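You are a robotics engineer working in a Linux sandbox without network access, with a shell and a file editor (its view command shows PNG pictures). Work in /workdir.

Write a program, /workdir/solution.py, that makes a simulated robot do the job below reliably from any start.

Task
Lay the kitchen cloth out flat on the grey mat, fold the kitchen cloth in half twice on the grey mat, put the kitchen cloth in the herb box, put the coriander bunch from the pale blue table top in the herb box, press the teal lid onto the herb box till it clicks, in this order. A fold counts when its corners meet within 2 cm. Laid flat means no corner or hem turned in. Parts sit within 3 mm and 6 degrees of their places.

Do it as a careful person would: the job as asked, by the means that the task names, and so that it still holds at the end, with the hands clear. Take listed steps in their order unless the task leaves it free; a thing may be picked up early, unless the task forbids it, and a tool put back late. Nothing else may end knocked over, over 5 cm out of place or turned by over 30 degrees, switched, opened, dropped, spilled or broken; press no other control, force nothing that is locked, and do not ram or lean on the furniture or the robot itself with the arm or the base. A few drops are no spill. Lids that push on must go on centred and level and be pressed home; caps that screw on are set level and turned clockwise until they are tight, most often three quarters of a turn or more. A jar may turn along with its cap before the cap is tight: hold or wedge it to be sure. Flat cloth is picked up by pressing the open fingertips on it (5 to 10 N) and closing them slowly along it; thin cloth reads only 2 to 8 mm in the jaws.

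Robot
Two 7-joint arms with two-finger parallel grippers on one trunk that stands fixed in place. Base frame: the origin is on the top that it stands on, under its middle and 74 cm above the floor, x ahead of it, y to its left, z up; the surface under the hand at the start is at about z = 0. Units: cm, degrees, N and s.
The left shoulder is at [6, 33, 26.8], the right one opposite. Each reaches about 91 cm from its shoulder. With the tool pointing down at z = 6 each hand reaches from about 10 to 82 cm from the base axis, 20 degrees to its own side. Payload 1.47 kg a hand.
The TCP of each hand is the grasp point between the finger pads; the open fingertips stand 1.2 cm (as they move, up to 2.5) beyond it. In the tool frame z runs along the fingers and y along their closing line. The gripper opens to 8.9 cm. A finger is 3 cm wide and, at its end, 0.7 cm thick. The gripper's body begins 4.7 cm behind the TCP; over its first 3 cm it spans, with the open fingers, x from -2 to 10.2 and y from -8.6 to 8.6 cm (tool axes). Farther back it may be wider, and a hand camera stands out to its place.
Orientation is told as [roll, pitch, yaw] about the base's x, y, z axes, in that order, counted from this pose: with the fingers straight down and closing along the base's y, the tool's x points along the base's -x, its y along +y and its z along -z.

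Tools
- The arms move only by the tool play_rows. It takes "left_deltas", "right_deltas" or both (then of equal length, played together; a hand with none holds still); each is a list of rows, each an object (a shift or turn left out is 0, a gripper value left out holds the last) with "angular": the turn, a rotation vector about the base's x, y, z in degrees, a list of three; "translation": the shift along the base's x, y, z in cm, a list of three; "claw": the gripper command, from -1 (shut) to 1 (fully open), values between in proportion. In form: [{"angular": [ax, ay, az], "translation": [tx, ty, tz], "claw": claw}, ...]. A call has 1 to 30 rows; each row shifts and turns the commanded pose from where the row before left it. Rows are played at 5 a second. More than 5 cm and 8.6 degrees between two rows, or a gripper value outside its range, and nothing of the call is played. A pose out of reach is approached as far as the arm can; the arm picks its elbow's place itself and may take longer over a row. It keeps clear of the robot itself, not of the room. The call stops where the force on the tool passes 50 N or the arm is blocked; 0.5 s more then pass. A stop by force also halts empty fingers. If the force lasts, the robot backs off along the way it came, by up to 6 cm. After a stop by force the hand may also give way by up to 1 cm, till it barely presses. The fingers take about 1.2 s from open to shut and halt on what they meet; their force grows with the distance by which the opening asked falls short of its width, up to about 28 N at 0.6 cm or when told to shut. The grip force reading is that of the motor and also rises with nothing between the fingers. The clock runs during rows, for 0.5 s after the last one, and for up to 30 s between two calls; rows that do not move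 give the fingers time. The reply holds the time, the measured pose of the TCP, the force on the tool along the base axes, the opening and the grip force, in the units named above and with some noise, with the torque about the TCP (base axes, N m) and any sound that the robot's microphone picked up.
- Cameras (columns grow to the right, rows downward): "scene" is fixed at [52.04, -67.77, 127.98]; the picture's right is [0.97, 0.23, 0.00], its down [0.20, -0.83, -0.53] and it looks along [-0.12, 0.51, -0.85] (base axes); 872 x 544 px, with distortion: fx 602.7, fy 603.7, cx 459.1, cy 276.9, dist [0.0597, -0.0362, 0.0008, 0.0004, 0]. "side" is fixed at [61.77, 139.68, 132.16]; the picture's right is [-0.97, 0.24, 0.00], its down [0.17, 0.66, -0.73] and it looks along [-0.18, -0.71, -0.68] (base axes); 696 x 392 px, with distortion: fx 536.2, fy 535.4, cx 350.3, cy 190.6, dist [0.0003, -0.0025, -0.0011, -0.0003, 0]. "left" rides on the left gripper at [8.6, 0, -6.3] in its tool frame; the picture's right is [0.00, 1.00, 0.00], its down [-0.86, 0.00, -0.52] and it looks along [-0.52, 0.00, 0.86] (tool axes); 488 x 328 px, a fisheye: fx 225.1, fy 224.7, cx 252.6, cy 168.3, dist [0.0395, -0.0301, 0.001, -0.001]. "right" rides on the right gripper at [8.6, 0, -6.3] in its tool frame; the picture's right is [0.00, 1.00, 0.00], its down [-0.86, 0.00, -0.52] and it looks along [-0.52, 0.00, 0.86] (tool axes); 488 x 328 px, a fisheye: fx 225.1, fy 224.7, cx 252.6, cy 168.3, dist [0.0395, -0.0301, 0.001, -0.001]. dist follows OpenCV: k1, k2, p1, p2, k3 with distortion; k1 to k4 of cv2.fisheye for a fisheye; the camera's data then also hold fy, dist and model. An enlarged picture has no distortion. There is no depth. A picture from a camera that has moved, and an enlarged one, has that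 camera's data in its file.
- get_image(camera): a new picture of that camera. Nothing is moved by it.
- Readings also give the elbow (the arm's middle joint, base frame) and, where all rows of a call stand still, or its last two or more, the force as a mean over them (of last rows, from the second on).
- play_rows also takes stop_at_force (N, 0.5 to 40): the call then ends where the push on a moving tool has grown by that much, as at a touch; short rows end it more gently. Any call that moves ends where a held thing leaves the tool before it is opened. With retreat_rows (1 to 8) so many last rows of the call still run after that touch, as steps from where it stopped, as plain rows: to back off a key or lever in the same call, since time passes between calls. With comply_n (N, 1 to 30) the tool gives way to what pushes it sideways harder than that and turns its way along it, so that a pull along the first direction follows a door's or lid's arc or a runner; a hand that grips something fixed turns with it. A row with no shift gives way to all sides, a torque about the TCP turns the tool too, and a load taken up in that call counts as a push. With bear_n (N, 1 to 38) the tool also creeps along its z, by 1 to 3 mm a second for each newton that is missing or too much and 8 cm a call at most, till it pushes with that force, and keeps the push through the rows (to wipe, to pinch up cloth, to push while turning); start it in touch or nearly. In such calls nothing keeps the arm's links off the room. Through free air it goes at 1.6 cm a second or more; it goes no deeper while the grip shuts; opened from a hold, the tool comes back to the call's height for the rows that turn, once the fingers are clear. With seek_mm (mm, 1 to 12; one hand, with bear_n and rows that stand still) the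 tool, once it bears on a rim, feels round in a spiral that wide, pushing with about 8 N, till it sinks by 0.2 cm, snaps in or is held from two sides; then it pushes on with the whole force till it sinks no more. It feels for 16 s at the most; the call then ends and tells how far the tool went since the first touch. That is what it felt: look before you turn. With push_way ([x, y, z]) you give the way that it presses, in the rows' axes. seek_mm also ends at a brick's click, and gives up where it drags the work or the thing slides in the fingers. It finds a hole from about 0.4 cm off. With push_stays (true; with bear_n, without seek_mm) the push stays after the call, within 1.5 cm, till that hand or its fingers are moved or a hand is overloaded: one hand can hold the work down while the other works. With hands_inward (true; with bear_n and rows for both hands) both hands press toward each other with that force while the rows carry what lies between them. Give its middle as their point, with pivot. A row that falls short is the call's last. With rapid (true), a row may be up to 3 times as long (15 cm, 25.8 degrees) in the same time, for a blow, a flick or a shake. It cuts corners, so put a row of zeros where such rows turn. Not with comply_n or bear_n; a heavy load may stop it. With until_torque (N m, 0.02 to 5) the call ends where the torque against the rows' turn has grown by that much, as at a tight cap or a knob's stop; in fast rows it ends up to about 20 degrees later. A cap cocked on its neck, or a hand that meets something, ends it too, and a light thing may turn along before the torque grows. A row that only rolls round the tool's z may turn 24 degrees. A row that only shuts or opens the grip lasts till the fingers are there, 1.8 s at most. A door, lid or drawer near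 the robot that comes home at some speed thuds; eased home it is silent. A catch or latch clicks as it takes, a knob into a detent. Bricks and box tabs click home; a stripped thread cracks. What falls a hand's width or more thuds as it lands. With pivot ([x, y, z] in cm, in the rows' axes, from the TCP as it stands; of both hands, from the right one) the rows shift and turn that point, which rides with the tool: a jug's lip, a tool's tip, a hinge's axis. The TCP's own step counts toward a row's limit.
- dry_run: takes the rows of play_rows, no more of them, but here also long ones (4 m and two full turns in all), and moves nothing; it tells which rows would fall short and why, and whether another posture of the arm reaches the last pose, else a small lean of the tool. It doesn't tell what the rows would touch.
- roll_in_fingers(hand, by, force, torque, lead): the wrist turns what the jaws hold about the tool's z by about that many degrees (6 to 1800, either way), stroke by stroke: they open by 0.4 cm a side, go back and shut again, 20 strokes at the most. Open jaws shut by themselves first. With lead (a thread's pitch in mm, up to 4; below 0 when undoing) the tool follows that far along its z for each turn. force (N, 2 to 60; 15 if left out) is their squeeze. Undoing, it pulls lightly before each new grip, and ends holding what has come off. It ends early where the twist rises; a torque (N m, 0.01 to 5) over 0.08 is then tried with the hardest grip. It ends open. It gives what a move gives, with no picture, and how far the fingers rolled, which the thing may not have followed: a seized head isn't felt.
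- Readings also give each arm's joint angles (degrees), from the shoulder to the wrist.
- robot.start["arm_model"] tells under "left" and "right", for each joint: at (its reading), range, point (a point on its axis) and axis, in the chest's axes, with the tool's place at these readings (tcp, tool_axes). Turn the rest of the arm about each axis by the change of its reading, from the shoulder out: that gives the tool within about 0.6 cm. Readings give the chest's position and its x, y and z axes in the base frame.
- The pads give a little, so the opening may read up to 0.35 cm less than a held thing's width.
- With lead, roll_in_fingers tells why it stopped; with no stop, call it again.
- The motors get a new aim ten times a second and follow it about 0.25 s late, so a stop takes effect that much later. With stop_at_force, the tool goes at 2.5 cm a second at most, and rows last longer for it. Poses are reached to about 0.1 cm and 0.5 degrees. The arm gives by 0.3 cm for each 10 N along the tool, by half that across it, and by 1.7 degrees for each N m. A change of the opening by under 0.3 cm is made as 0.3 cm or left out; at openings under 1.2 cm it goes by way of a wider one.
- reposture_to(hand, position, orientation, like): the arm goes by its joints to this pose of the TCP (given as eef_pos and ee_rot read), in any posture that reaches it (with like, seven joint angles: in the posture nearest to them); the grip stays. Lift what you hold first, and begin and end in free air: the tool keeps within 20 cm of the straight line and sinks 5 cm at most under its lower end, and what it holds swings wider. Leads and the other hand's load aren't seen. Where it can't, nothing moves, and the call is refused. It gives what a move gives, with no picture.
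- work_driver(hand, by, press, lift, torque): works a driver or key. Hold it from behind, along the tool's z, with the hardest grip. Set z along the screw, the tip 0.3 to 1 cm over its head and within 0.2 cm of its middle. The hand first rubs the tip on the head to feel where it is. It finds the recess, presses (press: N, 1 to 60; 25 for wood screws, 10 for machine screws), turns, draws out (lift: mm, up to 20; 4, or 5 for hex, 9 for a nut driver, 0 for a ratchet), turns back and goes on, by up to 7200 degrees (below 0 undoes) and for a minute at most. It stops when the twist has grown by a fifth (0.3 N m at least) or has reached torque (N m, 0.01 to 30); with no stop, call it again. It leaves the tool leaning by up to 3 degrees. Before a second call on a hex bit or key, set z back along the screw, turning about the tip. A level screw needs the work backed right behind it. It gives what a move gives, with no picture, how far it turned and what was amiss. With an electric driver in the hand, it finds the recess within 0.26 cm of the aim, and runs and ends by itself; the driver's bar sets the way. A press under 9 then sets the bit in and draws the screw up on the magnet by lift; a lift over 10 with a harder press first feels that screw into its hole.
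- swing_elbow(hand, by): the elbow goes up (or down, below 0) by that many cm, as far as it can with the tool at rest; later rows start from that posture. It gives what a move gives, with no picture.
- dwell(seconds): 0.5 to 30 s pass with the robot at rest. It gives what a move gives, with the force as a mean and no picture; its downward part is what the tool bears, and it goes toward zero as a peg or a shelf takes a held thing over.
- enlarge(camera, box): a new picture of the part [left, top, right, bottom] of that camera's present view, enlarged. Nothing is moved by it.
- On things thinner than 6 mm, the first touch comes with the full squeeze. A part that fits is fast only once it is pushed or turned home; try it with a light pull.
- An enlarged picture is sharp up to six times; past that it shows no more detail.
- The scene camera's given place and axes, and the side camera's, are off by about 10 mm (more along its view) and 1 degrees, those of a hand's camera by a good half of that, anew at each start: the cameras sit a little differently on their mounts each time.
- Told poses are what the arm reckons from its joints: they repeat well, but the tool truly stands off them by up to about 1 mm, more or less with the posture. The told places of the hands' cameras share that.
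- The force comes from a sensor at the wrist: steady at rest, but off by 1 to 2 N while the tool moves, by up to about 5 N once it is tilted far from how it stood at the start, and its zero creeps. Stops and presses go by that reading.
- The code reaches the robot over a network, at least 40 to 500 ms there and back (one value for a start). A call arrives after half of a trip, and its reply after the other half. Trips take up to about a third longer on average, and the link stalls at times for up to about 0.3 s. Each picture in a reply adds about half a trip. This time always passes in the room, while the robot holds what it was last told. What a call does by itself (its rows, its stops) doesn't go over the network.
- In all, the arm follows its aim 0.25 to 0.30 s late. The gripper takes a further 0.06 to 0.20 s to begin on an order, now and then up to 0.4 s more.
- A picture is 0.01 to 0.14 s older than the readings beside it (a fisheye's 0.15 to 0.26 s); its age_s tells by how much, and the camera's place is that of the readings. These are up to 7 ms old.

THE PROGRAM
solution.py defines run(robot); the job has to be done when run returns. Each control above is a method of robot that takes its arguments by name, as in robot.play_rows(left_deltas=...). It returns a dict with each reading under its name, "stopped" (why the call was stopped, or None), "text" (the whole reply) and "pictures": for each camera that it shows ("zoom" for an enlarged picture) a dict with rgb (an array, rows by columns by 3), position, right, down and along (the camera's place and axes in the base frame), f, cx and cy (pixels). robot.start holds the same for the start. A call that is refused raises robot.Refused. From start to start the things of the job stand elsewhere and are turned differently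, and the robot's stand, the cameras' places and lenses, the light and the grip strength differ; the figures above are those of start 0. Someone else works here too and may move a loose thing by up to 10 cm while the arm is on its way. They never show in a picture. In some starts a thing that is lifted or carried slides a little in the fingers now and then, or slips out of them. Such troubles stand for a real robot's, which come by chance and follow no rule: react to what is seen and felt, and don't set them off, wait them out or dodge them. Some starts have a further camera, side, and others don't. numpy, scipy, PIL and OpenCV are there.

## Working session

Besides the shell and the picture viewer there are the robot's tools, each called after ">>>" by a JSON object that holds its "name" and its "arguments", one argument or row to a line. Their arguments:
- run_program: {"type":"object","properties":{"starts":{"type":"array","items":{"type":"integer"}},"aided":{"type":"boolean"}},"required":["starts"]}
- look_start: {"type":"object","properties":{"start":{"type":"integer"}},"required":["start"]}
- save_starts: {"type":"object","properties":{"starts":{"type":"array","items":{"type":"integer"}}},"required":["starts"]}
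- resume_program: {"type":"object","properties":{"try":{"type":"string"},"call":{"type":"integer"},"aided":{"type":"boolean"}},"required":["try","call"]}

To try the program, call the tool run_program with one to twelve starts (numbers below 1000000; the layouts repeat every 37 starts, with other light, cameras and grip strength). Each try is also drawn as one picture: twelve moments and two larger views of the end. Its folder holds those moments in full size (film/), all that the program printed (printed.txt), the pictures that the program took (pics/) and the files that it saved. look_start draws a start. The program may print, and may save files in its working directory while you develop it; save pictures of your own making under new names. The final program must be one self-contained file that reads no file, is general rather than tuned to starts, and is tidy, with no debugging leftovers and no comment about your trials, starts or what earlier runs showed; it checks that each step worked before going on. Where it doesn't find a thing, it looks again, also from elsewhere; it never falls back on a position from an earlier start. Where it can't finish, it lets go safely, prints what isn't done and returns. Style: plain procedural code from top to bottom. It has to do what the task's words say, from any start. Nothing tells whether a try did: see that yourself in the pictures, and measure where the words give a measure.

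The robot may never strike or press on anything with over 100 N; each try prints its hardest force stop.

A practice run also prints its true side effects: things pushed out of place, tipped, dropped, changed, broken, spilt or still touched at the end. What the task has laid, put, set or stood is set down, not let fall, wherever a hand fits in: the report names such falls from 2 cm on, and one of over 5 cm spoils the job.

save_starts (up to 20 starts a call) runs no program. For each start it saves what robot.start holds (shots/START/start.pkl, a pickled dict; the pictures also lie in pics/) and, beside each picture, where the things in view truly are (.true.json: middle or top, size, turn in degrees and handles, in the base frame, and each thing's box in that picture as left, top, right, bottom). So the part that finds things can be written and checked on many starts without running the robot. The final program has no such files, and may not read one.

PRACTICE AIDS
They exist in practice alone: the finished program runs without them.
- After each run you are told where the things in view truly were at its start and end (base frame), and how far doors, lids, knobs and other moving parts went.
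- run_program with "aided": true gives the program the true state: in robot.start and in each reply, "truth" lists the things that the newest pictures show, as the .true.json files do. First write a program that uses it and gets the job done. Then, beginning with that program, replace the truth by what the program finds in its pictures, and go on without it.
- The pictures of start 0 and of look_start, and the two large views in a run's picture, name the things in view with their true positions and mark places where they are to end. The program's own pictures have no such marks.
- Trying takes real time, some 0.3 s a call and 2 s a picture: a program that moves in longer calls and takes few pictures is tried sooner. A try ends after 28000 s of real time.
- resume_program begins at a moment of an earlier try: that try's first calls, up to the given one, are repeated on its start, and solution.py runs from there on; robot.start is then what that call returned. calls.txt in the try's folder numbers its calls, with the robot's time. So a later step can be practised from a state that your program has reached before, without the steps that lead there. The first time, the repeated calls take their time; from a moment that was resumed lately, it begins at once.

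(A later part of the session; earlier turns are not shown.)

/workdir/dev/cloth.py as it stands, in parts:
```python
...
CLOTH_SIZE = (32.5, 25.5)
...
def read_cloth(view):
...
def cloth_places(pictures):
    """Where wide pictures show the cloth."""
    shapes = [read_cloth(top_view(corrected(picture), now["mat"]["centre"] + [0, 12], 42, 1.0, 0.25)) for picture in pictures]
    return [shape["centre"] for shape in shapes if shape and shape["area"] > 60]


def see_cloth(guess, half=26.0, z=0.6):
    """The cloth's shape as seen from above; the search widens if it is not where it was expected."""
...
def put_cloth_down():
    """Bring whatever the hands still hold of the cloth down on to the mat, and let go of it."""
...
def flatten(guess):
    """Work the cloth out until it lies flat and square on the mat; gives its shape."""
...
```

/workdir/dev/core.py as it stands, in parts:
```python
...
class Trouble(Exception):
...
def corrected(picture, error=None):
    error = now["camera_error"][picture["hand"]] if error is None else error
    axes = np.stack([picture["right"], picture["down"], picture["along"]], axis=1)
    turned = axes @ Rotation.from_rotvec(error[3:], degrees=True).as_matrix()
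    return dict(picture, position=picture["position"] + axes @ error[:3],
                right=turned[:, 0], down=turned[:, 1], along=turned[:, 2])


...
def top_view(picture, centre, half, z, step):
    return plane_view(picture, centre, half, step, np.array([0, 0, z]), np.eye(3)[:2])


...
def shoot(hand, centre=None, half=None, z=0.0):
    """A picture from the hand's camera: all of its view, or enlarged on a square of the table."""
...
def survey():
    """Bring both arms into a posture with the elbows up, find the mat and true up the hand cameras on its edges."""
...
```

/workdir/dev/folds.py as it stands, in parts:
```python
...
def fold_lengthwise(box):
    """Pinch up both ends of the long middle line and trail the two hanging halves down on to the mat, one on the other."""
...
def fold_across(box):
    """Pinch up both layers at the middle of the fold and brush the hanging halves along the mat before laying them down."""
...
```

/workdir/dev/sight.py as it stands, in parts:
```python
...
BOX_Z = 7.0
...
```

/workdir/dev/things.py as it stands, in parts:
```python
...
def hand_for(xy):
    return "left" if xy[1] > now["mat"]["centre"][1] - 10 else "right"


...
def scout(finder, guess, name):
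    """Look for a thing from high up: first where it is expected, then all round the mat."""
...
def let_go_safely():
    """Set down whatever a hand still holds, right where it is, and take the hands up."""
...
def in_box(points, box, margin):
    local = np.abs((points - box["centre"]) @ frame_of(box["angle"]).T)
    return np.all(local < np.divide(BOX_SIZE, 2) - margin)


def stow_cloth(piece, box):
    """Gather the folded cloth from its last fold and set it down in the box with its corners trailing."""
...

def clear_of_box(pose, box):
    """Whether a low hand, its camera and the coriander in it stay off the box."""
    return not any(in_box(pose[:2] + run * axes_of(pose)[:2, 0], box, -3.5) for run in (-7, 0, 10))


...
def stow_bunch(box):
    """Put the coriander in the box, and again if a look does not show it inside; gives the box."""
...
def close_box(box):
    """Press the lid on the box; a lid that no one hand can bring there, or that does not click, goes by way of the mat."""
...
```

```bash
cd /workdir/dev; cat batch.py tb.py drive.py dbg.py shapes.py show.py pick.py
```

```text
import sys; sys.path.insert(0,'/workdir/dev')
from drive import *
def T(name):
    t=truth(name); return t and {'centre':np.array(t['centre'][:2]),'angle':t['yaw'],'z':t['centre'][2],'tilt':t.get('tilt')}
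def seek(name,hand,guess,half,z):
    tag(name.split()[-1]); look(hand,guess,half,z); t=T(name); return t
def said(): return ' | '.join(l for l in now['reading']['text'].split('\n') if not l.startswith(('time_s','left_','right_','chest')))[:260]
def cloth_run():
    P=core.survey(); m=now['mat']['centre']; g=(cloth_places(P) or [m+[-8,32]])[0]
    sh=cloth.flatten(g); note('FLAT@%d'%now['robot'].n,r1(sh['box']['diagonals']),diag()); LOG['cap']=now['robot'].n+50
    folds.fold_lengthwise(sh['box']); tag('strip'); sh=cloth.see_cloth(m); note('STRIP@%d'%now['robot'].n,pairs(),r1(sh['box']['size']))
    folds.fold_across(sh['box']); tag('quarter'); sh=cloth.see_cloth(m+[3,8],16); note('Q@%d'%now['robot'].n,spr(),r1(oc()-oc().mean(0)),r1(sh['box']['size']),tr()['top_z'])
    b=seek('herb box','right',m+[10,-34],24,5)
    things.stow_cloth(sh['box'],b); b2=seek('herb box','right',b['centre'],17,5); note('BOX',spr(),r1(oc()-oc().mean(0)),tr()['top_z'],r1(b2['centre']-b['centre']))
def things_run():
    allt=list(now['robot'].truth); core.survey(); m=now['mat']['centre']
    k=seek('coriander bunch','right',m+[-19,-32],22,2)
    if k is None: k=seek('coriander bunch','left',m+[-19,-32],22,2)
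    shoot('right')
    b=seek('herb box','right',m+[10,-34],24,5); b=seek('herb box','right',b['centre'],17,7)
    g=grip_pose('right',k['centre'],k['angle'],7.5); note('lean',r1(g[4:]))
    travel({'right':backed(g,9)},width=7.5); tag('near'); shoot('right'); move({'right':[g]},speed=10); note('off',r1(pose_of('right')-g),r1(force_on('right')))
    set_jaws(['right'],0); note('w',width_of('right')); move({'right':[backed(g,8)]},speed=10)
    p=aim('right',b['centre'],12,b['angle'],period=180); travel({'right':p},height=16); tag('held'); shoot('right'); t=T('coriander bunch'); note('w',width_of('right'),t and (r1(t['centre']-p[:2]),t['z'],t['tilt']))
    move({'right':[raised(p,6)]},speed=10); move({'right':[raised(p,2.6)]},stop_at_force=3); note('z',pose_of('right')[2]); let_go(['right'],width_of('right')+2.5)
    l=seek('herb box lid','left',m+[18,36],24,2); l=seek('herb box lid','left',l['centre'],17,2)
    g=aim('left',l['centre'],7,l['angle'],period=180); travel({'left':g},width=5); tag('near'); shoot('left'); move({'left':[raised(g,2)]},stop_at_force=3); z=pose_of('left')[2]; note('plate',z)
    move({'left':[raised(g,z+1.0)]}); set_jaws(['left'],0); note('w',width_of('left'))
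    p=min((aim('left',m+[0,-3],z+1.7,y) for y in range(-330,-60,15)),key=lambda p:abs(p[3]-g[3])/200+strain('left',p)+abs(wrap(p[3]-b['angle'],180))/300)
    travel({'left':p},height=9); move({'left':[raised(p,z)]},stop_at_force=3); let_go(['left'],5)
    l=seek('herb box lid','right',m+[0,-3],17,2); b=seek('herb box','right',b['centre'],17,7)
    g=min((aim('right',l['centre'],z+1.3,l['angle']+f) for f in(0,180)),key=lambda p:strain('right',p)); travel({'right':g},width=5); set_jaws(['right'],0); note('w',width_of('right'))
    p=min((aim('right',b['centre'],z+9.5,b['angle']+f) for f in(0,180)),key=lambda p:strain('right',p)+abs(p[3]-g[3])/400)
    travel({'right':p},height=z+11); tag('held'); shoot('right'); t=T('herb box lid'); note('lid',t and (r1(t['centre']-b['centre']),wrap(t['angle']-b['angle'],180),t['z'],t['tilt']),r1(pose_of('right')[:3]-p[:3]))
    move({'right':[raised(p,z+5)]},stop_at_force=3); note('touch',pose_of('right')[2],said())
    for n in (12,24,36):
        play({'right':[STILL]*8},bear_n=n); note(n,pose_of('right')[2],said())
        if 'click' in now['reading']['text']: break
    let_go(['right'],5); t=seek('herb box lid','right',b['centre'],17,7); b=T('herb box'); note('end',r1(t['centre']-b['centre']),t['z'],t['tilt'])
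def run(robot):
    robot=begin(robot); install(); LOG['cap']=190
    try: things_run() if start_no()>=37 else cloth_run()
    except Cap: note('CAP')
    except Exception as e: note('EXC',repr(e)[:90]); log(traceback.format_exc())
    finish()
import sys; sys.path.insert(0,'/workdir/dev')
from drive import *
def T(name):
    t=truth(name); return t and {'centre':np.array(t['centre'][:2]),'angle':t['yaw'],'z':t['centre'][2],'tilt':t.get('tilt')}
def err(name):
    def f(r,*a):
        t=T(name)
        log('FIND',name,r,t)
        if r is None: note(name.split()[-1]+':None')
        elif t and (np.linalg.norm(r['centre']-t['centre'])>.45 or t['tilt']>3): note(name.split()[-1],r1(r['centre']-t['centre']),'z',t['z'],'tilt',t['tilt'],r1(r.get('lean',0)))
    return f
def install2():
    hook(things,'find_box',err('herb box')); hook(things,'find_lid',err('herb box lid')); hook(things,'find_bunch',err('coriander bunch'))
    hook(things,'let_go_safely',None,lambda:note('TROUBLE(%s)'%str(sys.exc_info()[1])[:60]))
    hook(things,'take_lid',None,lambda h,l:(note('take'+h[0]),tag('lid'))); hook(things,'carry_bunch',None,lambda *a:(note('carry'),tag('bunch')))
    hook(things,'press_lid',lambda r,*a:note('press',r)); hook(things,'lower',lambda r,h,*a:note('z%.1f'%pose_of(h)[2]))
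def run(robot):
    robot=begin(robot); install(); install2(); LOG['cap']=200
    try:
        core.survey(); m=now['mat']['centre']
        b=things.scout(things.find_box,m+[10,-32],'box'); b=things.stow_bunch(b); note('IN'); things.close_box(b); look('right',b['centre']); note(T('herb box lid')['z'])
    except Cap: note('CAP')
    except Exception as e: note('EXC',repr(e)[:90]); log(traceback.format_exc())
    finish()
from dbg import *
import cloth,folds,things,traceback,sys
from things import *
S={'n':0,'shape':None,'line':[],'T':None}
def note(*a): t=' '.join(str(x) for x in a); S['line'].append(t); log('NOTE',t)
def tr(): return truth('kitchen cloth') if now['robot'].truth else None
def oc(): return np.array(tr()['own_corners'])
def save(extra=()):
    sh=S['shape']; T=S['T']
    im=draw(sh,extra,'%d.%d %s'%(start_no(),S['n'],T['lies_open'] if T else ''),T['own_corners'] if T else None)
    cv2.imwrite('shape%02d.png'%S['n'],cv2.resize(im,(520,520)))
def seen(r,*a,**k):
    S['n']+=1; S['shape']=r; S['T']=T=tr(); save(); b=r['box']
    log('SEEN',S['n'],'area %.0f'%r['area'],r1(b['size']),'gaps',r1(b['gaps']),'diag',r1(b['diagonals']),r1(b['centre']),'%.1f'%b['angle'],T and (T['lies_open'],T['top_z'],T['own_corners']))
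    note('[%s]'%(T['lies_open'] if T else '%.0f'%(r['area']/8.05)))
def tipped(r,pictures,shifts,origin,axes):
    if r is None: note('notip')
    elif tr():
        c=oc()-[shifts[-1],0,0]; d=np.linalg.norm(c-r[0],axis=1); i=d.argmin()
        note('t%d e%.0f'%(i,d[i])); log(r1(r[0]),r1(r[1]),c.tolist())
def taken(r,taker,*a): note('%s%.0f/%.2f'%(taker[0],r,width_of(taker)))
def install():
    hook(cloth,'put_cloth_down',None,lambda:note('TROUBLE(%s)'%str(sys.exc_info()[1])[:60])); hook(cloth,'pull_corners',None,lambda b,f:note('pull%d %.1f/%.1f g%.1f'%(f,*b['diagonals'],b['gaps'].max())))
    hook(cloth,'lay_cloth',None,lambda p:note('lay%s%+d c%.1f'%(''.join(h[0] for h in p['grips']),np.sign(p['end'][0]-p['start'][0]),p['cost'])))
    hook(core,'survey',lambda r:pickle.dump({'err':now['camera_error'],'mat':now['mat']},open('/workdir/dev/cal/%d.pkl'%start_no(),'wb')))
    hook(folds,'need_hold',lambda r,h:log('HANG',r1(oc()-np.mean([pose_of(k)[:3] for k in h],0)),[width_of(k) for k in h]) if tr() else None); hook(cloth,'see_cloth',seen); hook(cloth,'lowest_tip',tipped); hook(cloth,'take_lowest',taken,lambda t,*a:tag('hang'+t[0]))
    hook(cloth,'stretch',lambda r,*a:note('gap%.1f'%r)); hook(cloth,'pinch',lambda r,g,*a:note('p',*[width_of(h) for h in g]))
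    hook(cloth,'lay_triangle',lambda r,g:note('apex'+g[0],'none' if r is None else 'u%.2f y%.0f'%(r['upper'],r['at'][1]-now['mat']['centre'][1]-2)),lambda g:tag('tri'))
def finish():
    print(' '.join(S['line']),'t',now['reading']['time_s'],'calls',now['robot'].n)
def variant():
    import fcntl
    with open('/tmp/variant.txt','a+') as f:
        fcntl.flock(f,fcntl.LOCK_EX); f.seek(0); n=len(f.read()); f.write('x')
    return n
def resume(robot):
    robot=begin(robot); install(); rest(.5)
    import json
    t=pickle.load(open('/workdir/dev/mats.pkl','rb'))[start_no()%37]
    now['mat']={'centre':np.array(t),'angle':90,'size':np.array([39,35.])}
    f='/workdir/dev/cal/%d.pkl'%start_no()
    if os.path.exists(f): c=pickle.load(open(f,'rb')); now['mat']=c['mat']; now['camera_error']=c['err']
    return now['mat']['centre']

def diag(): c=oc()[:,:2]; return r1([np.linalg.norm(c[0]-c[2]),np.linalg.norm(c[1]-c[3])])
def peek(t,centre=None,half=22,cam='scene',z=10):
    tag(t); R=now['robot']; c=now['mat']['centre'] if centre is None else centre
    if cam not in S: S[cam]=R.start.get('pictures',{}).get(cam) or R.r.get_image(camera=cam)['pictures'][cam]
    p=S[cam]; u=project(p,[c[0],c[1],z]); d=half*p['f']/np.linalg.norm(p['position']-np.r_[c[:2],z]); h,w=p['rgb'].shape[:2]
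    R.enlarge(camera=cam,box=[int(max(u[0]-d,0)),int(max(u[1]-d,0)),int(min(u[0]+d,w)),int(min(u[1]+d,h))])
def spr():
    c=oc(); return 'spread %.1f %.1f'%(max(np.linalg.norm(a-b) for a in c for b in c),max(np.linalg.norm((a-b)[:2]) for a in c for b in c))
def pairs():
    c=oc(); return [r1(c[i]-c[j]) for i,j in min((((0,1),(3,2)),((0,3),(1,2))),key=lambda q:sum(np.linalg.norm(c[i]-c[j]) for i,j in q))]
import time,pickle,os,numpy as np,cv2,core
from core import *
LOG={}
def log(*a):
    with open('log.txt','a') as f: print(*a,file=f)
def r1(v): return np.round(np.array(v,float),1).tolist()
class Cap(BaseException): pass
class Proxy:
    def __init__(s,robot):
        s.r=robot; s.start=robot.start; s.Refused=robot.Refused; s.n=0; s.last=robot.start; s.truth=robot.start.get('truth'); s.pics=[]; s.tag=''; s.t0=time.time()
    def __getattr__(s,name):
        def f(**k):
            if s.n>=LOG.get('cap',1e9): raise Cap()
            t=time.time(); r=getattr(s.r,name)(**k); s.n+=1
            if r.get('truth'): s.truth=r['truth']
            msg=f'{s.n} {name} w{time.time()-s.t0:.0f}'
            if 'time_s' in r:
                s.last=r; msg+=f" t{r['time_s']} "+' '.join(f'{a}={b}' for a,b in k.items() if not a.endswith('deltas') and a not in('position','orientation','like'))
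                for h in HANDS:
                    if h+'_deltas' in k or k.get('hand')==h:
                        msg+=f"\n     {h[0]} n{len(k.get(h+'_deltas',[]))} {r1(r[h+'_eef_pos'])} {np.round(r[h+'_ee_rot']).astype(int).tolist()} F{r1(r[h+'_wrist_force'])} w{r[h+'_width']} g{r[h+'_gripper_force']} q{np.round(r[h+'_joint angles']).astype(int).tolist()} e{r[h+'_elbow'][2]}"
                extra=[l for l in r['text'].split('\n') if not l.startswith(('time_s','left_','right_','chest','left joints','right joints','stopped in'))]
                if r['stopped']: msg+='\n     STOP '+r['stopped'][:150]
                if extra: msg+='\n     '+' | '.join(extra)[:300]
                c=truth('kitchen cloth',r.get('truth') or [])
                if c: msg+=f"\n     cloth {c['own_corners']} {c['lies_open']} top{c['top_z']}"
            for cam,p in r.get('pictures',{}).items():
                q=dict(p); q['rgb']=cv2.imencode('.png',p['rgb'])[1]
                s.pics.append(dict(n=s.n,tag=s.tag,camera=k.get('camera'),pic=q,truth=r.get('truth'),err=dict(now['camera_error']),reading={a:b for a,b in s.last.items() if a not in('pictures','text','truth')}))
                pickle.dump(s.pics,open('pics.pkl','wb')); msg+=' '+k.get('camera','')+' '+s.tag
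            log(msg); return r
        return f
def truth(name,lst=None,key='centre'):
    for t in (now['robot'].truth if lst is None else lst):
        if t['name']==name and key in t: return t
def begin(robot):
    now["lenses"]={h:(robot.start.get("pictures",{}).get(h) or robot.get_image(camera=h)["pictures"][h]) for h in HANDS}; now["camera_error"]={h:np.zeros(6) for h in HANDS}
    p=Proxy(robot); now.update(robot=p,reading=robot.start,model=robot.start.get('arm_model') or pickle.load(open('/workdir/shots/0/start.pkl','rb'))['arm_model']); return p
def start_no(): return int(os.getcwd().split('start')[-1].split('_')[0])
def tag(t): now['robot'].tag=t; log('==',t)
def load(d):
    L=pickle.load(open(d+'/pics.pkl','rb'))
    for e in L: e['pic']['rgb']=cv2.imdecode(e['pic']['rgb'],1)
    return L
def draw(shape,extra=(),name=None,corners=None,scale=1.0):
    v=shape['view']; im=np.ascontiguousarray(np.clip(v['rgb'],0,255).astype(np.uint8)[:,:,::-1]); im[~v['seen']]//=2
    k=scale*0.1/v['step']*0+scale*v['step']/0.1; im=cv2.resize(im,None,fx=k,fy=k); o=v['xy'][0,0]
    def px(p): q=((np.array(p[:2])-o)/v['step']+.5)*k; return int(q[1]),int(q[0])
    cv2.polylines(im,[np.array([px(p) for p in shape['outline'][::3]])],True,(0,255,0),1)
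    for t in shape['tips']:
        cv2.line(im,px(t['at']),px(t['at']+1.5*t['inward']),(0,0,0),2)
        cv2.putText(im,'%d/%d'%(t['clean']*100,t['angle']),px(t["at"]-2*t["inward"]-[-.5,3]),0,.62,(255,255,255),2,cv2.LINE_AA)
    for p in extra: cv2.drawMarker(im,px(p),(255,0,255),cv2.MARKER_CROSS,24,3)
    for p in corners if corners is not None else []: cv2.circle(im,px(p),7,(255,0,0),3)
    cv2.putText(im,'%s A%d %.1fx%.1f'%(name,shape['area'],*shape['size']),(3,24),0,0.8,(0,255,255),2,cv2.LINE_AA)
    return im
def sheet(ims,cols,out='/tmp/m.png',H=None):
    if H: ims=[cv2.resize(im,(int(im.shape[1]*H/im.shape[0]),H),interpolation=cv2.INTER_AREA) for im in ims]
    rows=[np.hstack(ims[i:i+cols]) for i in range(0,len(ims),cols)]
    W=max(r.shape[1] for r in rows)
    cv2.imwrite(out,np.vstack([np.pad(r,((0,0),(0,W-r.shape[1]),(0,0))) for r in rows]))

def hook(mod,name,after=None,before=None):
    f=getattr(mod,name)
    def g(*a,**k):
        if before: before(*a,**k)
        r=f(*a,**k)
        if after: after(r,*a,**k)
        return r
    import sys
    for m in list(sys.modules.values()):
        if getattr(m,'__file__',None) and '/workdir/' in m.__file__ and getattr(m,name,None) is f: setattr(m,name,g)
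import sys,glob,cv2,numpy as np
# shapes.py run H [starts] [slice]
pre,H=sys.argv[1],int(sys.argv[2]); st=sys.argv[3].split(',') if len(sys.argv)>3 and sys.argv[3] else None
sl=eval('slice(%s)'%sys.argv[4]) if len(sys.argv)>4 else slice(0,7)
rows=[]
for d in sorted(sum([glob.glob(f'/workdir/runs/{q}_start*') for q in pre.split('+')],[]),key=lambda d:int(d.split('start')[-1])):
    if st and d.split('start')[-1] not in st: continue
    ims=[cv2.resize(cv2.imread(f),(H,H),interpolation=cv2.INTER_AREA) for f in sorted(glob.glob(d+'/shape*.png'))[sl]]
    if ims: rows.append(np.hstack(ims))
W=max(r.shape[1] for r in rows)
rows=[np.pad(r,((0,0),(0,W-r.shape[1]),(0,0))) for r in rows]
k=max(1,1900//W); rows+=[rows[0]*0]*(-len(rows)%k)
cv2.imwrite('/tmp/m.png',np.vstack([np.hstack(rows[i:i+k]) for i in range(0,len(rows),k)]))
import sys; sys.path.insert(0,'/workdir/dev')
from dbg import *
import glob
# show.py runprefix tags(comma) cols height
pre,tags,cols,H=sys.argv[1],sys.argv[2].split(','),int(sys.argv[3]),int(sys.argv[4])
starts=sys.argv[5].split(',') if len(sys.argv)>5 else None
ims=[]
for d in sorted(sum([glob.glob(f'/workdir/runs/{q}_start*') for q in pre.split('+')],[]),key=lambda d:(int(d.split('start')[-1].split('_')[0]),d)):
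    if starts and d.split('start')[-1] not in starts: continue
    if not os.path.exists(d+'/pics.pkl'): continue
    for e in load(d):
        if 'all' in tags or e['tag'] in tags:
            im=np.ascontiguousarray(e['pic']['rgb'][:,:,::-1]); s=H/im.shape[0]
            im=cv2.resize(im,None,fx=s,fy=s,interpolation=cv2.INTER_AREA if s<1 else cv2.INTER_CUBIC)[:H]
            c=truth('kitchen cloth',e['truth'] or [])
            if c:
                for k,p in enumerate(project(e['pic'],c['own_corners'])*s):
                    if np.abs(p).max()<5000: cv2.circle(im,(int(p[0]),int(p[1])),4,(255,0,0),1)
            cv2.putText(im,f"{d.split('start')[-1]} {e['tag']} {e['n']}",(3,14),0,0.45,(0,255,255),1,cv2.LINE_AA); ims.append(im)
rows=[np.hstack(ims[i:i+cols]) for i in range(0,len(ims),cols)]
W=max(r.shape[1] for r in rows)
cv2.imwrite('/tmp/m.png',np.vstack([np.pad(r,((0,0),(0,W-r.shape[1]),(0,0))) for r in rows]))
import sys; sys.path.insert(0,'/workdir/dev')
from dbg import *
# pick.py H cols run/start:n,n ...   (n = call number, or a NOTE prefix = the first such)
ims=[]
for a in sys.argv[3:]:
    rs,ns=a.split(':',1); r,s=rs.split('/'); d=f'/workdir/runs/{r}_start{s}'; want=[]
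    for q in ns.split(','):
        if q.isdigit(): want.append(int(q)); continue
        n=0
        for l in open(d+'/log.txt'):
            if l[:1].isdigit(): n=int(l.split()[0])
            if l.startswith('NOTE '+q): want.append(n); break
    for e in load(d):
        if e['n'] in want:
            im=np.ascontiguousarray(e['pic']['rgb'][:,:,::-1]); k=int(sys.argv[1])/im.shape[0]; im=cv2.resize(im,None,fx=k,fy=k,interpolation=cv2.INTER_AREA if k<1 else cv2.INTER_CUBIC)
            cv2.putText(im,f"{s} {e['n']}",(3,14),0,.5,(0,255,255),1); ims.append(im)
sheet(ims,int(sys.argv[2]),H=int(sys.argv[1]))
```

```bash
cd /workdir/dev; cat > main.py <<'EOF'
from things import *

STEPS = ("lay the cloth flat", "fold the cloth twice", "put the cloth in the box", "put the coriander in the box",
         "press the lid on the box")


def fold_and_stow(guess):
    """Flatten, fold and stow the cloth; after a step that fails its check, begin again from flat. Gives the box."""
    middle = now["mat"]["centre"]
    box = scout(find_box, middle + [10, -32], "box")
    for _ in range(5):
        now["done"] = 0
        shape = flatten(guess)
        now["done"], guess = 1, middle
        try:
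            fold_lengthwise(shape["box"])
            shape = see_cloth(middle)
            need_fold(shape, (CLOTH_SIZE[0], CLOTH_SIZE[1] / 2))
            fold_across(shape["box"])
            shape = see_cloth(middle + [3, 8], 16)
            need_fold(shape, np.divide(CLOTH_SIZE, 2))
            now["done"] = 2
            box = scout(find_box, box["centre"], "box")
            stow_cloth(shape["box"], box)
            return need_cloth_in(box)
        except Trouble:
            put_cloth_down()
    raise Trouble("the cloth does not come to lie folded in the box")


def run(robot):
    now.update(robot=robot, reading=robot.start, model=robot.start["arm_model"], lenses=robot.start["pictures"],
               camera_error=dict.fromkeys(HANDS, np.zeros(6)), done=0)
    try:
        places = cloth_places(survey())
        box = fold_and_stow(places[0] if places else now["mat"]["centre"] + [-8, 32])
        now["done"] = 3
        box = stow_bunch(box)
        now["done"] = 4
        close_box(box)
        print("Done.")
    except (Trouble, robot.Refused) as trouble:
        print(f"Stopped, as {trouble}. Not done: {'; '.join(STEPS[now['done']:])}.")
    try:
        let_go_safely()
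    except (Trouble, robot.Refused) as trouble:
        print(f"The hands could not be taken clear: {trouble}")
EOF
cat >> folds.py <<'EOF'


def need_fold(shape, size):
    """A fold whose corners do not meet shows as an outline that is too wide or too short."""
    if np.any(np.abs(shape["box"]["size"] - size) > (1.2, 0.8)):
        raise Trouble("the corners of a fold do not meet")
EOF
python3 - <<'EOF'
s=open('/workdir/dev/things.py').read()
s=s.replace('''def clear_of_box(pose, box):''','''def need_cloth_in(box):
    """Look whether the cloth lies inside the rim; gives the box."""
    box = scout(find_box, box["centre"], "box")
    shape = read_cloth(top_view(corrected(shoot(hand_for(box["centre"]))), box["centre"], 20, BOX_Z, 0.15))
    if not shape or not in_box(shape["outline"], box, -0.3):
        raise Trouble("the cloth does not lie in the box")
    return box


def clear_of_box(pose, box):''')
open('/workdir/dev/things.py','w').write(s)
EOF
cat > build.py <<'EOF'
import re,sys
HEAD='''"""Lay a kitchen cloth flat, fold it twice, put it and the coriander in the herb box, and press the lid on.

Lengths are in cm and angles in degrees. A pose is (x, y, z, yaw, lean toward x, lean toward y).
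"""
import itertools
import re

import cv2
import numpy as np
from scipy import ndimage, optimize
from scipy.spatial.transform import Rotation

'''
parts=[]
for f in ('core','cloth','folds','sight','things','main'):
    s=open(f'/workdir/dev/{f}.py').read()
    s='\n'.join(l for l in s.split('\n') if not re.match(r'(import|from) ',l)).strip('\n')
    parts.append(s)
open(sys.argv[1] if len(sys.argv)>1 else '/workdir/solution.py','w').write(HEAD+'\n\n\n'.join(parts)+'\n')
EOF
python3 build.py; cd ..; python3 -c "import solution"; wc -l solution.py; python3 -m pyflakes solution.py 2>&1 | head
```

```text
1443 solution.py
python3.13: No module named pyflakes
```

>>> {"name": "run_program", "arguments": {
  "starts": [0]
}}

```text
start 0: the program ran to its end; ended at 4750 s after 2135 calls; force stops 0; side effects: none; picture: runs/129_start0/film.png
truly, at the start (base frame, cm): kitchen cloth middle [22.4, 43.4, 2.2], its own corners [[18.7, 34.4, 0.1], [26.0, 35.6, 0.1], [20.3, 49.4, 0.1], [11.0, 45.9, 0.1]], 24% lying open; grey mat top [36.4, 8.0, 0.3], turned -90.0 degrees; herb box top [46.2, -27.1, 0.4], turned -82.0 degrees; coriander bunch middle [10.9, -16.0, 1.7], turned -116.0 degrees; herb box middle [46.2, -27.1, 3.5], turned -82.0 degrees; herb box lid middle [55.4, 43.7, 1.8], turned 127.0 degrees; rack post middle [40.4, -45.0, 10.1], turned -90.0 degrees; rack post middle [34.4, -45.0, 10.1], turned -90.0 degrees; rack post middle [28.4, -45.0, 10.1], turned -90.0 degrees
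truly, at the end (base frame, cm): kitchen cloth middle [35.0, 10.2, 2.3], its own corners [[44.1, 7.5, 0.4], [31.9, 7.9, 0.7], [42.4, 11.5, 0.4], [28.4, 12.7, 1.0]], 23% lying open; grey mat top [36.4, 8.0, 0.3], turned -90.0 degrees; herb box top [46.2, -27.1, 0.4], turned -82.0 degrees; coriander bunch middle [10.9, -16.0, 1.7], turned -116.0 degrees; herb box middle [46.2, -27.1, 3.5], turned -82.0 degrees; herb box lid middle [55.4, 43.7, 1.8], turned 127.0 degrees
Stopped, as the cloth does not come to lie flat. Not done: lay the cloth flat; fold the cloth twice; put the cloth in the box; put the coriander in the box; press the lid on the box.
```

```bash
cd /workdir/runs/129_start0; ls | head; ls pics | wc -l; head -c 1500 calls.txt; ls pics | sed -n '1,60p' | tr '\n' ' '
```

```text
calls.txt
film
film.png
pics
printed.txt
solution.py
764
1 4.3 s reposture_to
2 8.8 s reposture_to
3 8.9 s get_image
4 9.2 s get_image
5 18.0 s play_rows
6 18.1 s enlarge
7 22.0 s play_rows
8 22.3 s enlarge
9 26.1 s play_rows
10 26.3 s enlarge
11 29.6 s play_rows
12 29.8 s enlarge
13 33.6 s play_rows
14 33.8 s enlarge
15 37.7 s play_rows
16 37.9 s enlarge
17 44.7 s play_rows
18 44.9 s get_image
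19 47.8 s play_rows
20 48.0 s enlarge
21 50.8 s play_rows
22 52.1 s play_rows
23 53.2 s play_rows
24 56.5 s play_rows
25 59.1 s play_rows
26 64.7 s play_rows
27 68.9 s dwell
28 69.1 s get_image
29 70.9 s play_rows
30 73.6 s dwell
31 73.8 s get_image
32 75.8 s play_rows
33 78.5 s dwell
34 78.7 s get_image
35 82.2 s play_rows
36 84.4 s dwell
37 86.6 s play_rows
38 92.3 s play_rows
39 94.5 s play_rows
40 95.6 s play_rows
41 97.3 s play_rows
42 101.5 s dwell
43 101.7 s get_image
44 103.8 s play_rows
45 106.5 s dwell
46 106.7 s get_image
47 108.5 s play_rows
48 111.2 s dwell
49 111.4 s get_image
50 115.2 s play_rows
51 117.4 s dwell
52 119.7 s play_rows
53 125.4 s play_rows
54 128.9 s play_rows
55 131.1 s play_rows
56 132.2 s play_rows
57 134.7 s play_rows
58 138.9 s dwell
59 139.2 s get_image
60 141.2 s play_rows
61 143.9 s dwell
62 144.1 s get_image
63 145.9 s play_rows
64 148.6 s dwell
65 148.8 s get_image
66 152.0 s play_rows
67 154.2 s dwell
68 156.3 s play_rows
69 158.6 s play_rows
70 161.0 s play_rows
71 162.1 s play_rows
72 163.8 s play_rows
73 168.0 s dwell
74 168.3 s get_image
75 170.2 s play_rows
76 172.9 s dwell
77 173.1 s get_image
7000_left.json 000_left.png 000_right.json 000_right.png 000_scene.json 000_scene.png 000_side.json 000_side.png 004_left.json 004_left.png 005_right.json 005_right.png 008_zoom.json 008_zoom.png 010_zoom.json 010_zoom.png 013_zoom.json 013_zoom.png 015_zoom.json 015_zoom.png 018_zoom.json 018_zoom.png 020_zoom.json 020_zoom.png 023_right.json 023_right.png 025_zoom.json 025_zoom.png 036_right.json 036_right.png 040_right.json 040_right.png 044_right.json 044_right.png 056_right.json 056_right.png 060_right.json 060_right.png 064_right.json 064_right.png 077_left.json 077_left.png 081_left.json 081_left.png 085_left.json 085_left.png 096_left.json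 096_left.png 099_left.json 099_left.png 1000_right.json 1000_right.png 1003_right.json 1003_right.png 1006_right.json 1006_right.png 1017_left.json 1017_left.png 1020_left.json 1020_left.png 
```

```bash
cd /workdir/runs/129_start0; python3 - <<'EOF'
import glob,cv2,numpy as np,json,os
fs=sorted(glob.glob('pics/*_zoom.png'),key=lambda f:int(os.path.basename(f).split('_')[0]))
print(len(fs))
ims=[]
for f in fs[6:96]:
    im=cv2.imread(f); im=cv2.resize(im,(190,150),interpolation=cv2.INTER_AREA); cv2.putText(im,os.path.basename(f).split('_')[0],(2,14),0,.5,(0,255,255),1); ims.append(im)
ims+=[ims[0]*0]*(-len(ims)%10)
cv2.imwrite('/tmp/m.png',np.vstack([np.hstack(ims[i:i+10]) for i in range(0,len(ims),10)]))
EOF
```

```text
63
```

View /tmp/m.png

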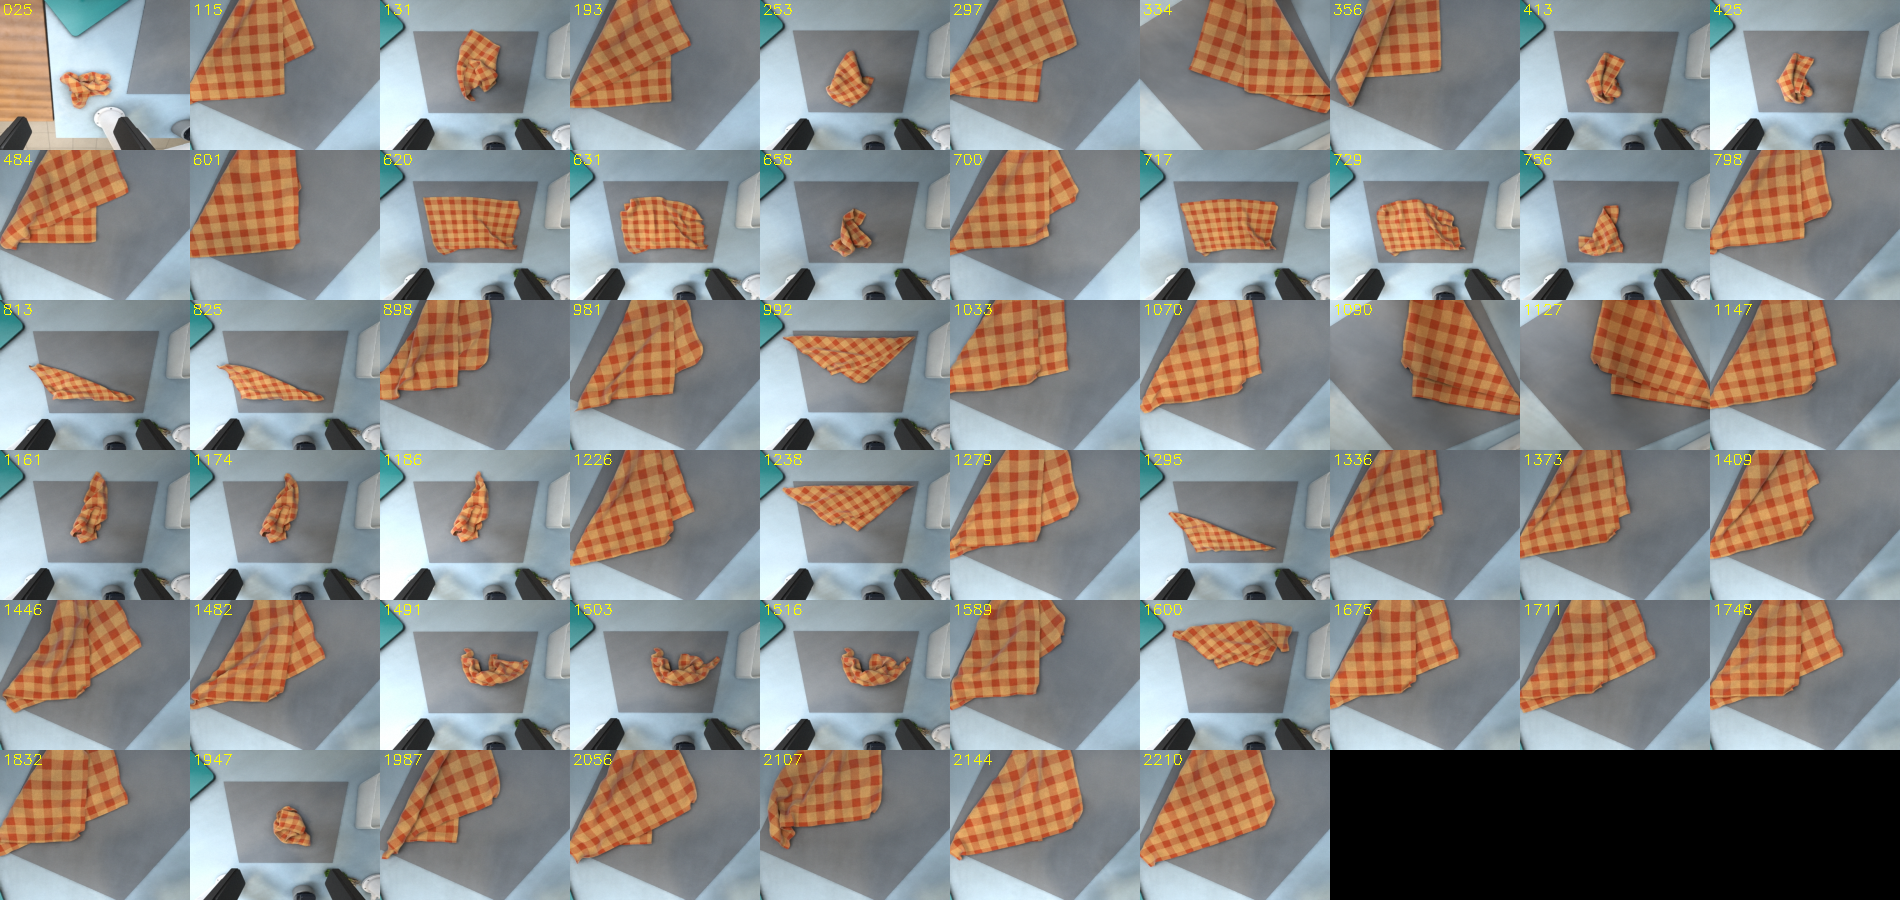

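```bash
cd /workdir/dev; grep -n -A2 "def holds" cloth_v5.py; cat ../runs/125_start*/log.txt | grep -oE " w0\.[0-9]+ g[0-9.]+" | awk '{w=substr($1,2); g=substr($2,2); k=sprintf("%.1f %d",w,int(g/4)*4); c[k]++} END{for(k in c) print k,c[k]}' | sort -n | tr '\n' ';'; echo; sed -n '108,135p' ../runs/129_start0/calls.txt | tr '\n' ';'; grep -n -A45 "NOTE apex" ../runs/125_start0/log.txt | cut -c1-170 | head -70
```

```text
189:def holds(hand):
190-    return 0.015 < width_of(hand) < 3.5
191-

108 244.4 s play_rows;109 247.1 s play_rows;110 252.7 s play_rows;111 256.9 s dwell;112 257.1 s get_image;113 258.9 s play_rows;114 261.6 s dwell;115 261.9 s get_image;116 263.9 s play_rows;117 266.6 s dwell;118 266.8 s get_image;119 270.7 s play_rows;120 272.9 s dwell;121 275.0 s play_rows;122 277.3 s play_rows;123 281.6 s play_rows;124 283.8 s play_rows;125 284.9 s play_rows;126 287.6 s play_rows;127 291.8 s dwell;128 292.0 s get_image;129 294.0 s play_rows;130 296.7 s dwell;131 296.9 s get_image;132 299.0 s play_rows;133 301.7 s dwell;134 301.9 s get_image;135 304.9 s play_rows;164:NOTE apexl u0.97 y7
165-NOTE layl-1 c0.2
166-59 play_rows w298 t139.8 
167-     l n5 [36.4, 17.6, 5.8] [0, 0, 112] F[0.0, -0.4, 0.1] w6.48 q[15, -4, 12, 154, 2, 30, -43] e56.4
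168-     cloth [[46.5, -11.2, 0.4], [37.9, 3.0, 1.4], [54.6, 29.2, 0.6], [32.4, 17.4, 0.4]] 0.57 top4.0
169-60 play_rows w302 t141.2 
170-     l n3 [36.6, 17.6, 2.4] [0, 0, 112] F[-1.6, -0.6, 7.9] w6.55 q[15, 2, 12, 156, -1, 22, -40] e55.9
171-     cloth [[46.5, -11.2, 0.4], [37.9, 3.0, 1.4], [54.6, 29.1, 0.4], [32.6, 17.3, 0.3]] 0.57 top4.0
172-61 play_rows w304 t142.3 bear_n=10
173-     l n2 [36.6, 17.6, 2.4] [0, 0, 112] F[-2.2, 0.3, 10.5] w6.59 q[15, 2, 12, 155, -1, 22, -40] e55.9
174-     cloth [[46.5, -11.2, 0.4], [37.9, 3.0, 1.4], [54.6, 29.1, 0.4], [32.6, 17.3, 0.3]] 0.57 top4.0
175-62 play_rows w310 t144.6 bear_n=10
176-     l n7 [39.7, 18.7, 3.0] [-1, 1, 112] F[-0.2, -1.4, 6.4] w0.29 q[13, 5, 10, 151, -2, 23, -44] e55.59
177-     cloth [[46.6, -9.5, 0.4], [37.9, 3.0, 1.4], [54.7, 29.1, 0.2], [38.5, 19.4, 0.3]] 0.48 top4.0
178-HANG [[6.9, -28.2, -2.6], [-1.8, -15.7, -1.6], [15.0, 10.4, -2.8], [-1.2, 0.7, -2.7]] [0.29]
179-NOTE p 0.29
180-63 play_rows w319 t147.8 
181-     l n12 [58.3, 20.5, 26.6] [0, 0, 93] F[-0.1, -0.5, -0.6] w0.29 q[8, 12, 6, 95, -2, 73, -73] e54.31
182-     r n12 [58.4, -4.2, 27.0] [0, 0, -90] F[-0.2, -0.1, 0.0] w0.15 q[30, 25, -2, 77, 1, 78, -62] e51.2
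183-     cloth [[57.3, -5.6, 20.3], [56.5, -4.6, 9.0], [57.5, 25.7, 5.3], [57.1, 21.6, 23.4]] 0.21 top26.5
184-64 play_rows w322 t148.7 
185-     l n1 [58.4, 20.7, 27.0] [0, 0, 93] F[-0.2, -0.3, -0.2] w0.29 q[8, 12, 6, 95, -1, 73, -73] e54.4
186-     r n1 [58.5, -4.6, 27.1] [0, 0, -90] F[0.9, 0.0, -0.3] w0.15 q[30, 25, -2, 77, 1, 78, -62] e51.27
187-     cloth [[57.9, -5.3, 20.2], [55.2, -4.5, 9.3], [57.1, 25.6, 5.7], [57.2, 21.7, 23.8]] 0.19 top26.9
188-HANG [[-0.6, -13.3, -6.9], [-3.2, -12.5, -17.8], [-1.4, 17.6, -21.4], [-1.2, 13.7, -3.3]] [0.29, 0.15]
189-65 play_rows w325 t149.6 
190-     l n1 [58.4, 21.2, 27.0] [0, 0, 92] F[-0.2, -0.4, -0.2] w0.29 q[8, 12, 5, 96, -1, 72, -74] e54.52
191-     r n1 [58.4, -5.1, 26.9] [0, 0, -90] F[0.0, 0.4, 0.2] w0.15 q[30, 24, -2, 79, 1, 78, -63] e51.51
192-     cloth [[58.8, -5.4, 20.1], [56.0, -5.1, 9.0], [56.2, 25.8, 5.7], [57.2, 22.3, 23.7]] 0.16 top26.8
193-HANG [[0.4, -13.5, -6.9], [-2.4, -13.2, -18.0], [-2.2, 17.7, -21.3], [-1.2, 14.2, -3.3]] [0.29, 0.15]
194-66 play_rows w327 t150.6 
195-     l n1 [58.4, 21.7, 27.0] [0, 0, 92] F[0.0, -0.6, -0.3] w0.29 q[7, 12, 5, 95, -1, 73, -75] e54.39
196-     r n1 [58.4, -5.5, 27.0] [0, 0, -90] F[-0.1, 0.2, 0.0] w0.15 q[30, 23, -2, 80, 1, 77, -63] e51.7
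197-     cloth [[58.7, -5.5, 20.3], [55.6, -5.2, 9.1], [56.2, 25.6, 5.5], [57.2, 22.8, 23.7]] 0.15 top26.7
198-HANG [[0.3, -13.6, -6.7], [-2.8, -13.3, -17.9], [-2.2, 17.5, -21.5], [-1.2, 14.7, -3.3]] [0.29, 0.15]
199-67 play_rows w330 t151.5 
200-     l n1 [58.4, 22.2, 27.0] [0, 0, 93] F[-0.2, -0.3, -0.2] w0.29 q[7, 11, 5, 96, -1, 72, -75] e54.49
201-     r n1 [58.5, -6.0, 27.0] [0, 0, -90] F[-0.2, -0.5, 0.5] w0.15 q[29, 23, -2, 80, 1, 77, -63] e51.71
202-     cloth [[58.7, -5.4, 20.5], [55.9, -5.6, 9.0], [56.3, 25.4, 5.4], [57.2, 23.2, 23.7]] 0.14 top26.6
203-HANG [[0.3, -13.5, -6.5], [-2.5, -13.7, -18.0], [-2.1, 17.3, -21.6], [-1.2, 15.1, -3.3]] [0.29, 0.15]
204-68 play_rows w332 t152.4 
205-     l n1 [58.4, 22.5, 27.0] [0, 0, 92] F[0.1, -1.0, -0.2] w0.29 q[7, 11, 5, 96, -1, 73, -76] e54.5
206-     r n1 [58.5, -6.4, 27.0] [0, 0, -90] F[0.0, 0.6, 0.2] w0.15 q[29, 22, -3, 81, 1, 77, -64] e51.9
207-     cloth [[58.8, -5.5, 20.7], [56.5, -5.9, 9.0], [56.3, 25.1, 5.4], [57.2, 23.6, 23.8]] 0.14 top26.5
208-HANG [[0.4, -13.6, -6.3], [-1.9, -14.0, -18.0], [-2.1, 17.0, -21.6], [-1.2, 15.5, -3.2]] [0.29, 0.15]
209-69 play_rows w334 t153.4 
```

```bash
cd /workdir/runs/129_start0; python3 - <<'EOF'
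L=[l.split() for l in open('calls.txt')]
prev=0; out=[]
for n,t,_,k in L[:700]:
    t=float(t); out.append({'play_rows':'%.1f'%(t-prev),'enlarge':'\nE%s'%n,'get_image':'I','dwell':'d'}.get(k,k)); prev=t
s=' '.join(out)
for l in s.split('\n')[7:]: print(l[:190])
EOF
cat ../128_start*/log.txt | grep -oE " w[0-9]\.[0-9]+ g[0-9.]+" | awk '{w=substr($1,2); g=substr($2,2); k=sprintf("%.0f:%d",w,int(g/4)*4); c[k]++} END{for(k in c) print k,c[k]}' | sort -n | tr '\n' ';'
```

```text
E20 2.8 1.3 1.1 3.3 2.6 5.6 d I 1.8 d I 2.0 d I 3.5 d 2.2 5.7 2.2 1.1 1.7 d I 2.1 d I 1.8 d I 3.8 d 2.3 5.7 3.5 2.2 1.1 2.5 d I 2.0 d I 1.8 d I 3.2 d 2.1 2.3 2.4 1.1 1.7 d I 1.9 d I 1.8 d I 
E90 2.6 1.5 1.3 2.9 3.0 1.7 2.2 1.3 2.9 4.4 1.6 1.1 3.2 
E104 3.3 1.3 1.1 4.3 2.7 5.6 d I 1.8 d I 2.0 d I 3.9 d 2.1 2.3 4.3 2.2 1.1 2.7 d I 2.0 d I 2.1 d I 3.0 d 2.2 2.5 2.4 1.1 1.8 d I 1.8 d I 1.9 d I 3.2 d 2.1 3.1 3.6 3.7 1.9 1.3 2.7 
E159 4.5 6.3 d I 1.9 d I 2.0 d I 2.8 d 2.1 5.8 2.1 1.1 1.8 d I 2.0 d I 2.0 d I 2.9 d 2.2 5.7 2.1 1.2 2.3 d I 2.1 d I 2.1 d I 2.8 d 2.1 5.7 2.2 1.1 1.0 1.1 5.6 4.5 1.7 1.2 3.6 
E213 2.5 1.4 1.2 3.3 2.7 5.7 swing_elbow d I 1.8 d I 2.0 d I 5.0 d 2.2 2.3 4.3 2.1 1.2 2.6 d I 2.1 d I 2.0 d I 3.3 d 2.2 2.9 3.3 3.8 1.7 1.3 2.0 
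E254 4.5 5.6 d I 2.1 d I 1.8 d I 3.5 d 2.3 2.1 2.2 1.2 1.7 d I 1.8 d I 2.0 d I 3.6 d 2.1 3.4 3.3 3.8 1.5 1.1 2.2 
E289 4.3 5.5 d I 1.9 d I 1.8 d I 3.3 d 2.1 2.3 3.4 3.7 1.5 1.1 2.0 
E309 4.3 5.7 d I 1.9 d I 2.0 d I 3.7 d 2.1 2.1 2.3 1.2 1.7 d I 2.1 d I 1.9 d I 4.0 d 2.1 5.8 2.1 1.1 2.4 d I 2.0 d I 2.1 d I 2.8 d 2.1 5.7 2.2 1.1 0.9 1.1 5.6 5.3 2.3 1.2 3.6 
E363 3.8 1.3 1.2 7.9 2.7 1.1 3.5 0.9 1.2 1.2 3.9 
E375 3.7 1.3 1.2 3.7 2.6 6.3 d I 2.1 d I 2.0 d I 4.0 d 2.1 2.6 3.7 2.1 1.2 2.5 d I 1.9 d I 2.0 d I 3.2 d 2.1 2.3 3.6 2.2 1.1 2.7 d I 1.8 d I 2.0 d I 3.7 d 2.2 3.3 3.4 3.8 1.5 1.1 2.0 
E431 4.4 5.6 d I 1.8 d I 2.0 d I 3.6 d 2.1 2.7 2.2 1.1 1.7 d I 1.9 d I 1.9 d I 3.6 d 2.2 5.7 2.1 1.2 2.3 d I 2.0 d I 2.0 d I 3.3 d 2.1 3.1 3.6 2.1 1.2 2.5 d I 2.0 d I 2.1 d I 2.7 d 2.1 2.8 2
E544 2.4 1.4 1.1 2.6 3.4 0.9 0.9 0.9 1.1 1.0 3.7 1.2 2.8 2.8 1.2 1.0 3.3 
E562 3.7 1.4 1.1 2.3 2.7 1.1 2.5 2.3 1.1 2.4 
E573 4.5 1.4 1.1 3.5 2.6 5.6 d I 1.8 d I 1.9 d I 3.9 d 2.2 2.3 2.2 1.1 3.9 4.6 1.7 1.2 3.6 
E599 3.0 1.3 1.2 3.7 2.6 5.6 d I 2.0 d I 2.0 d I 3.5 d 2.1 5.8 3.4 2.1 1.2 2.5 swing_elbow d I 1.9 d I 2.0 d I 3.0 d 2.2 2.4 3.3 4.0 1.5 1.2 1.9 
E640 2.7 1.3 1.2 2.4 3.4 1.1 0.9 0.9 0.9 4.1 1.2 3.4 2.2 1.0 0.9 3.2 
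E657 3.4 1.4 1.1 2.6 2.7 1.1 2.4 2.0 1.1 2.3 
E668 4.6 1.3 1.2 3.1 2.6 5.5 d I 2.0 d I 1.9 d I 4.6 d 2.2 2.3 2.1 1.2 3.9 4.8 1.5 1.1 4.2 
E694 3.2 1.3 1.1 3.9 2.6 6.3
0:16 3;0:20 2;2:16 4;2:20 9;2:24 48;2:28 29;3:24 2;4:16 6;4:20 19;4:24 13;5:0 69;5:20 2;5:24 1;6:0 29;7:0 24;9:0 350;
```

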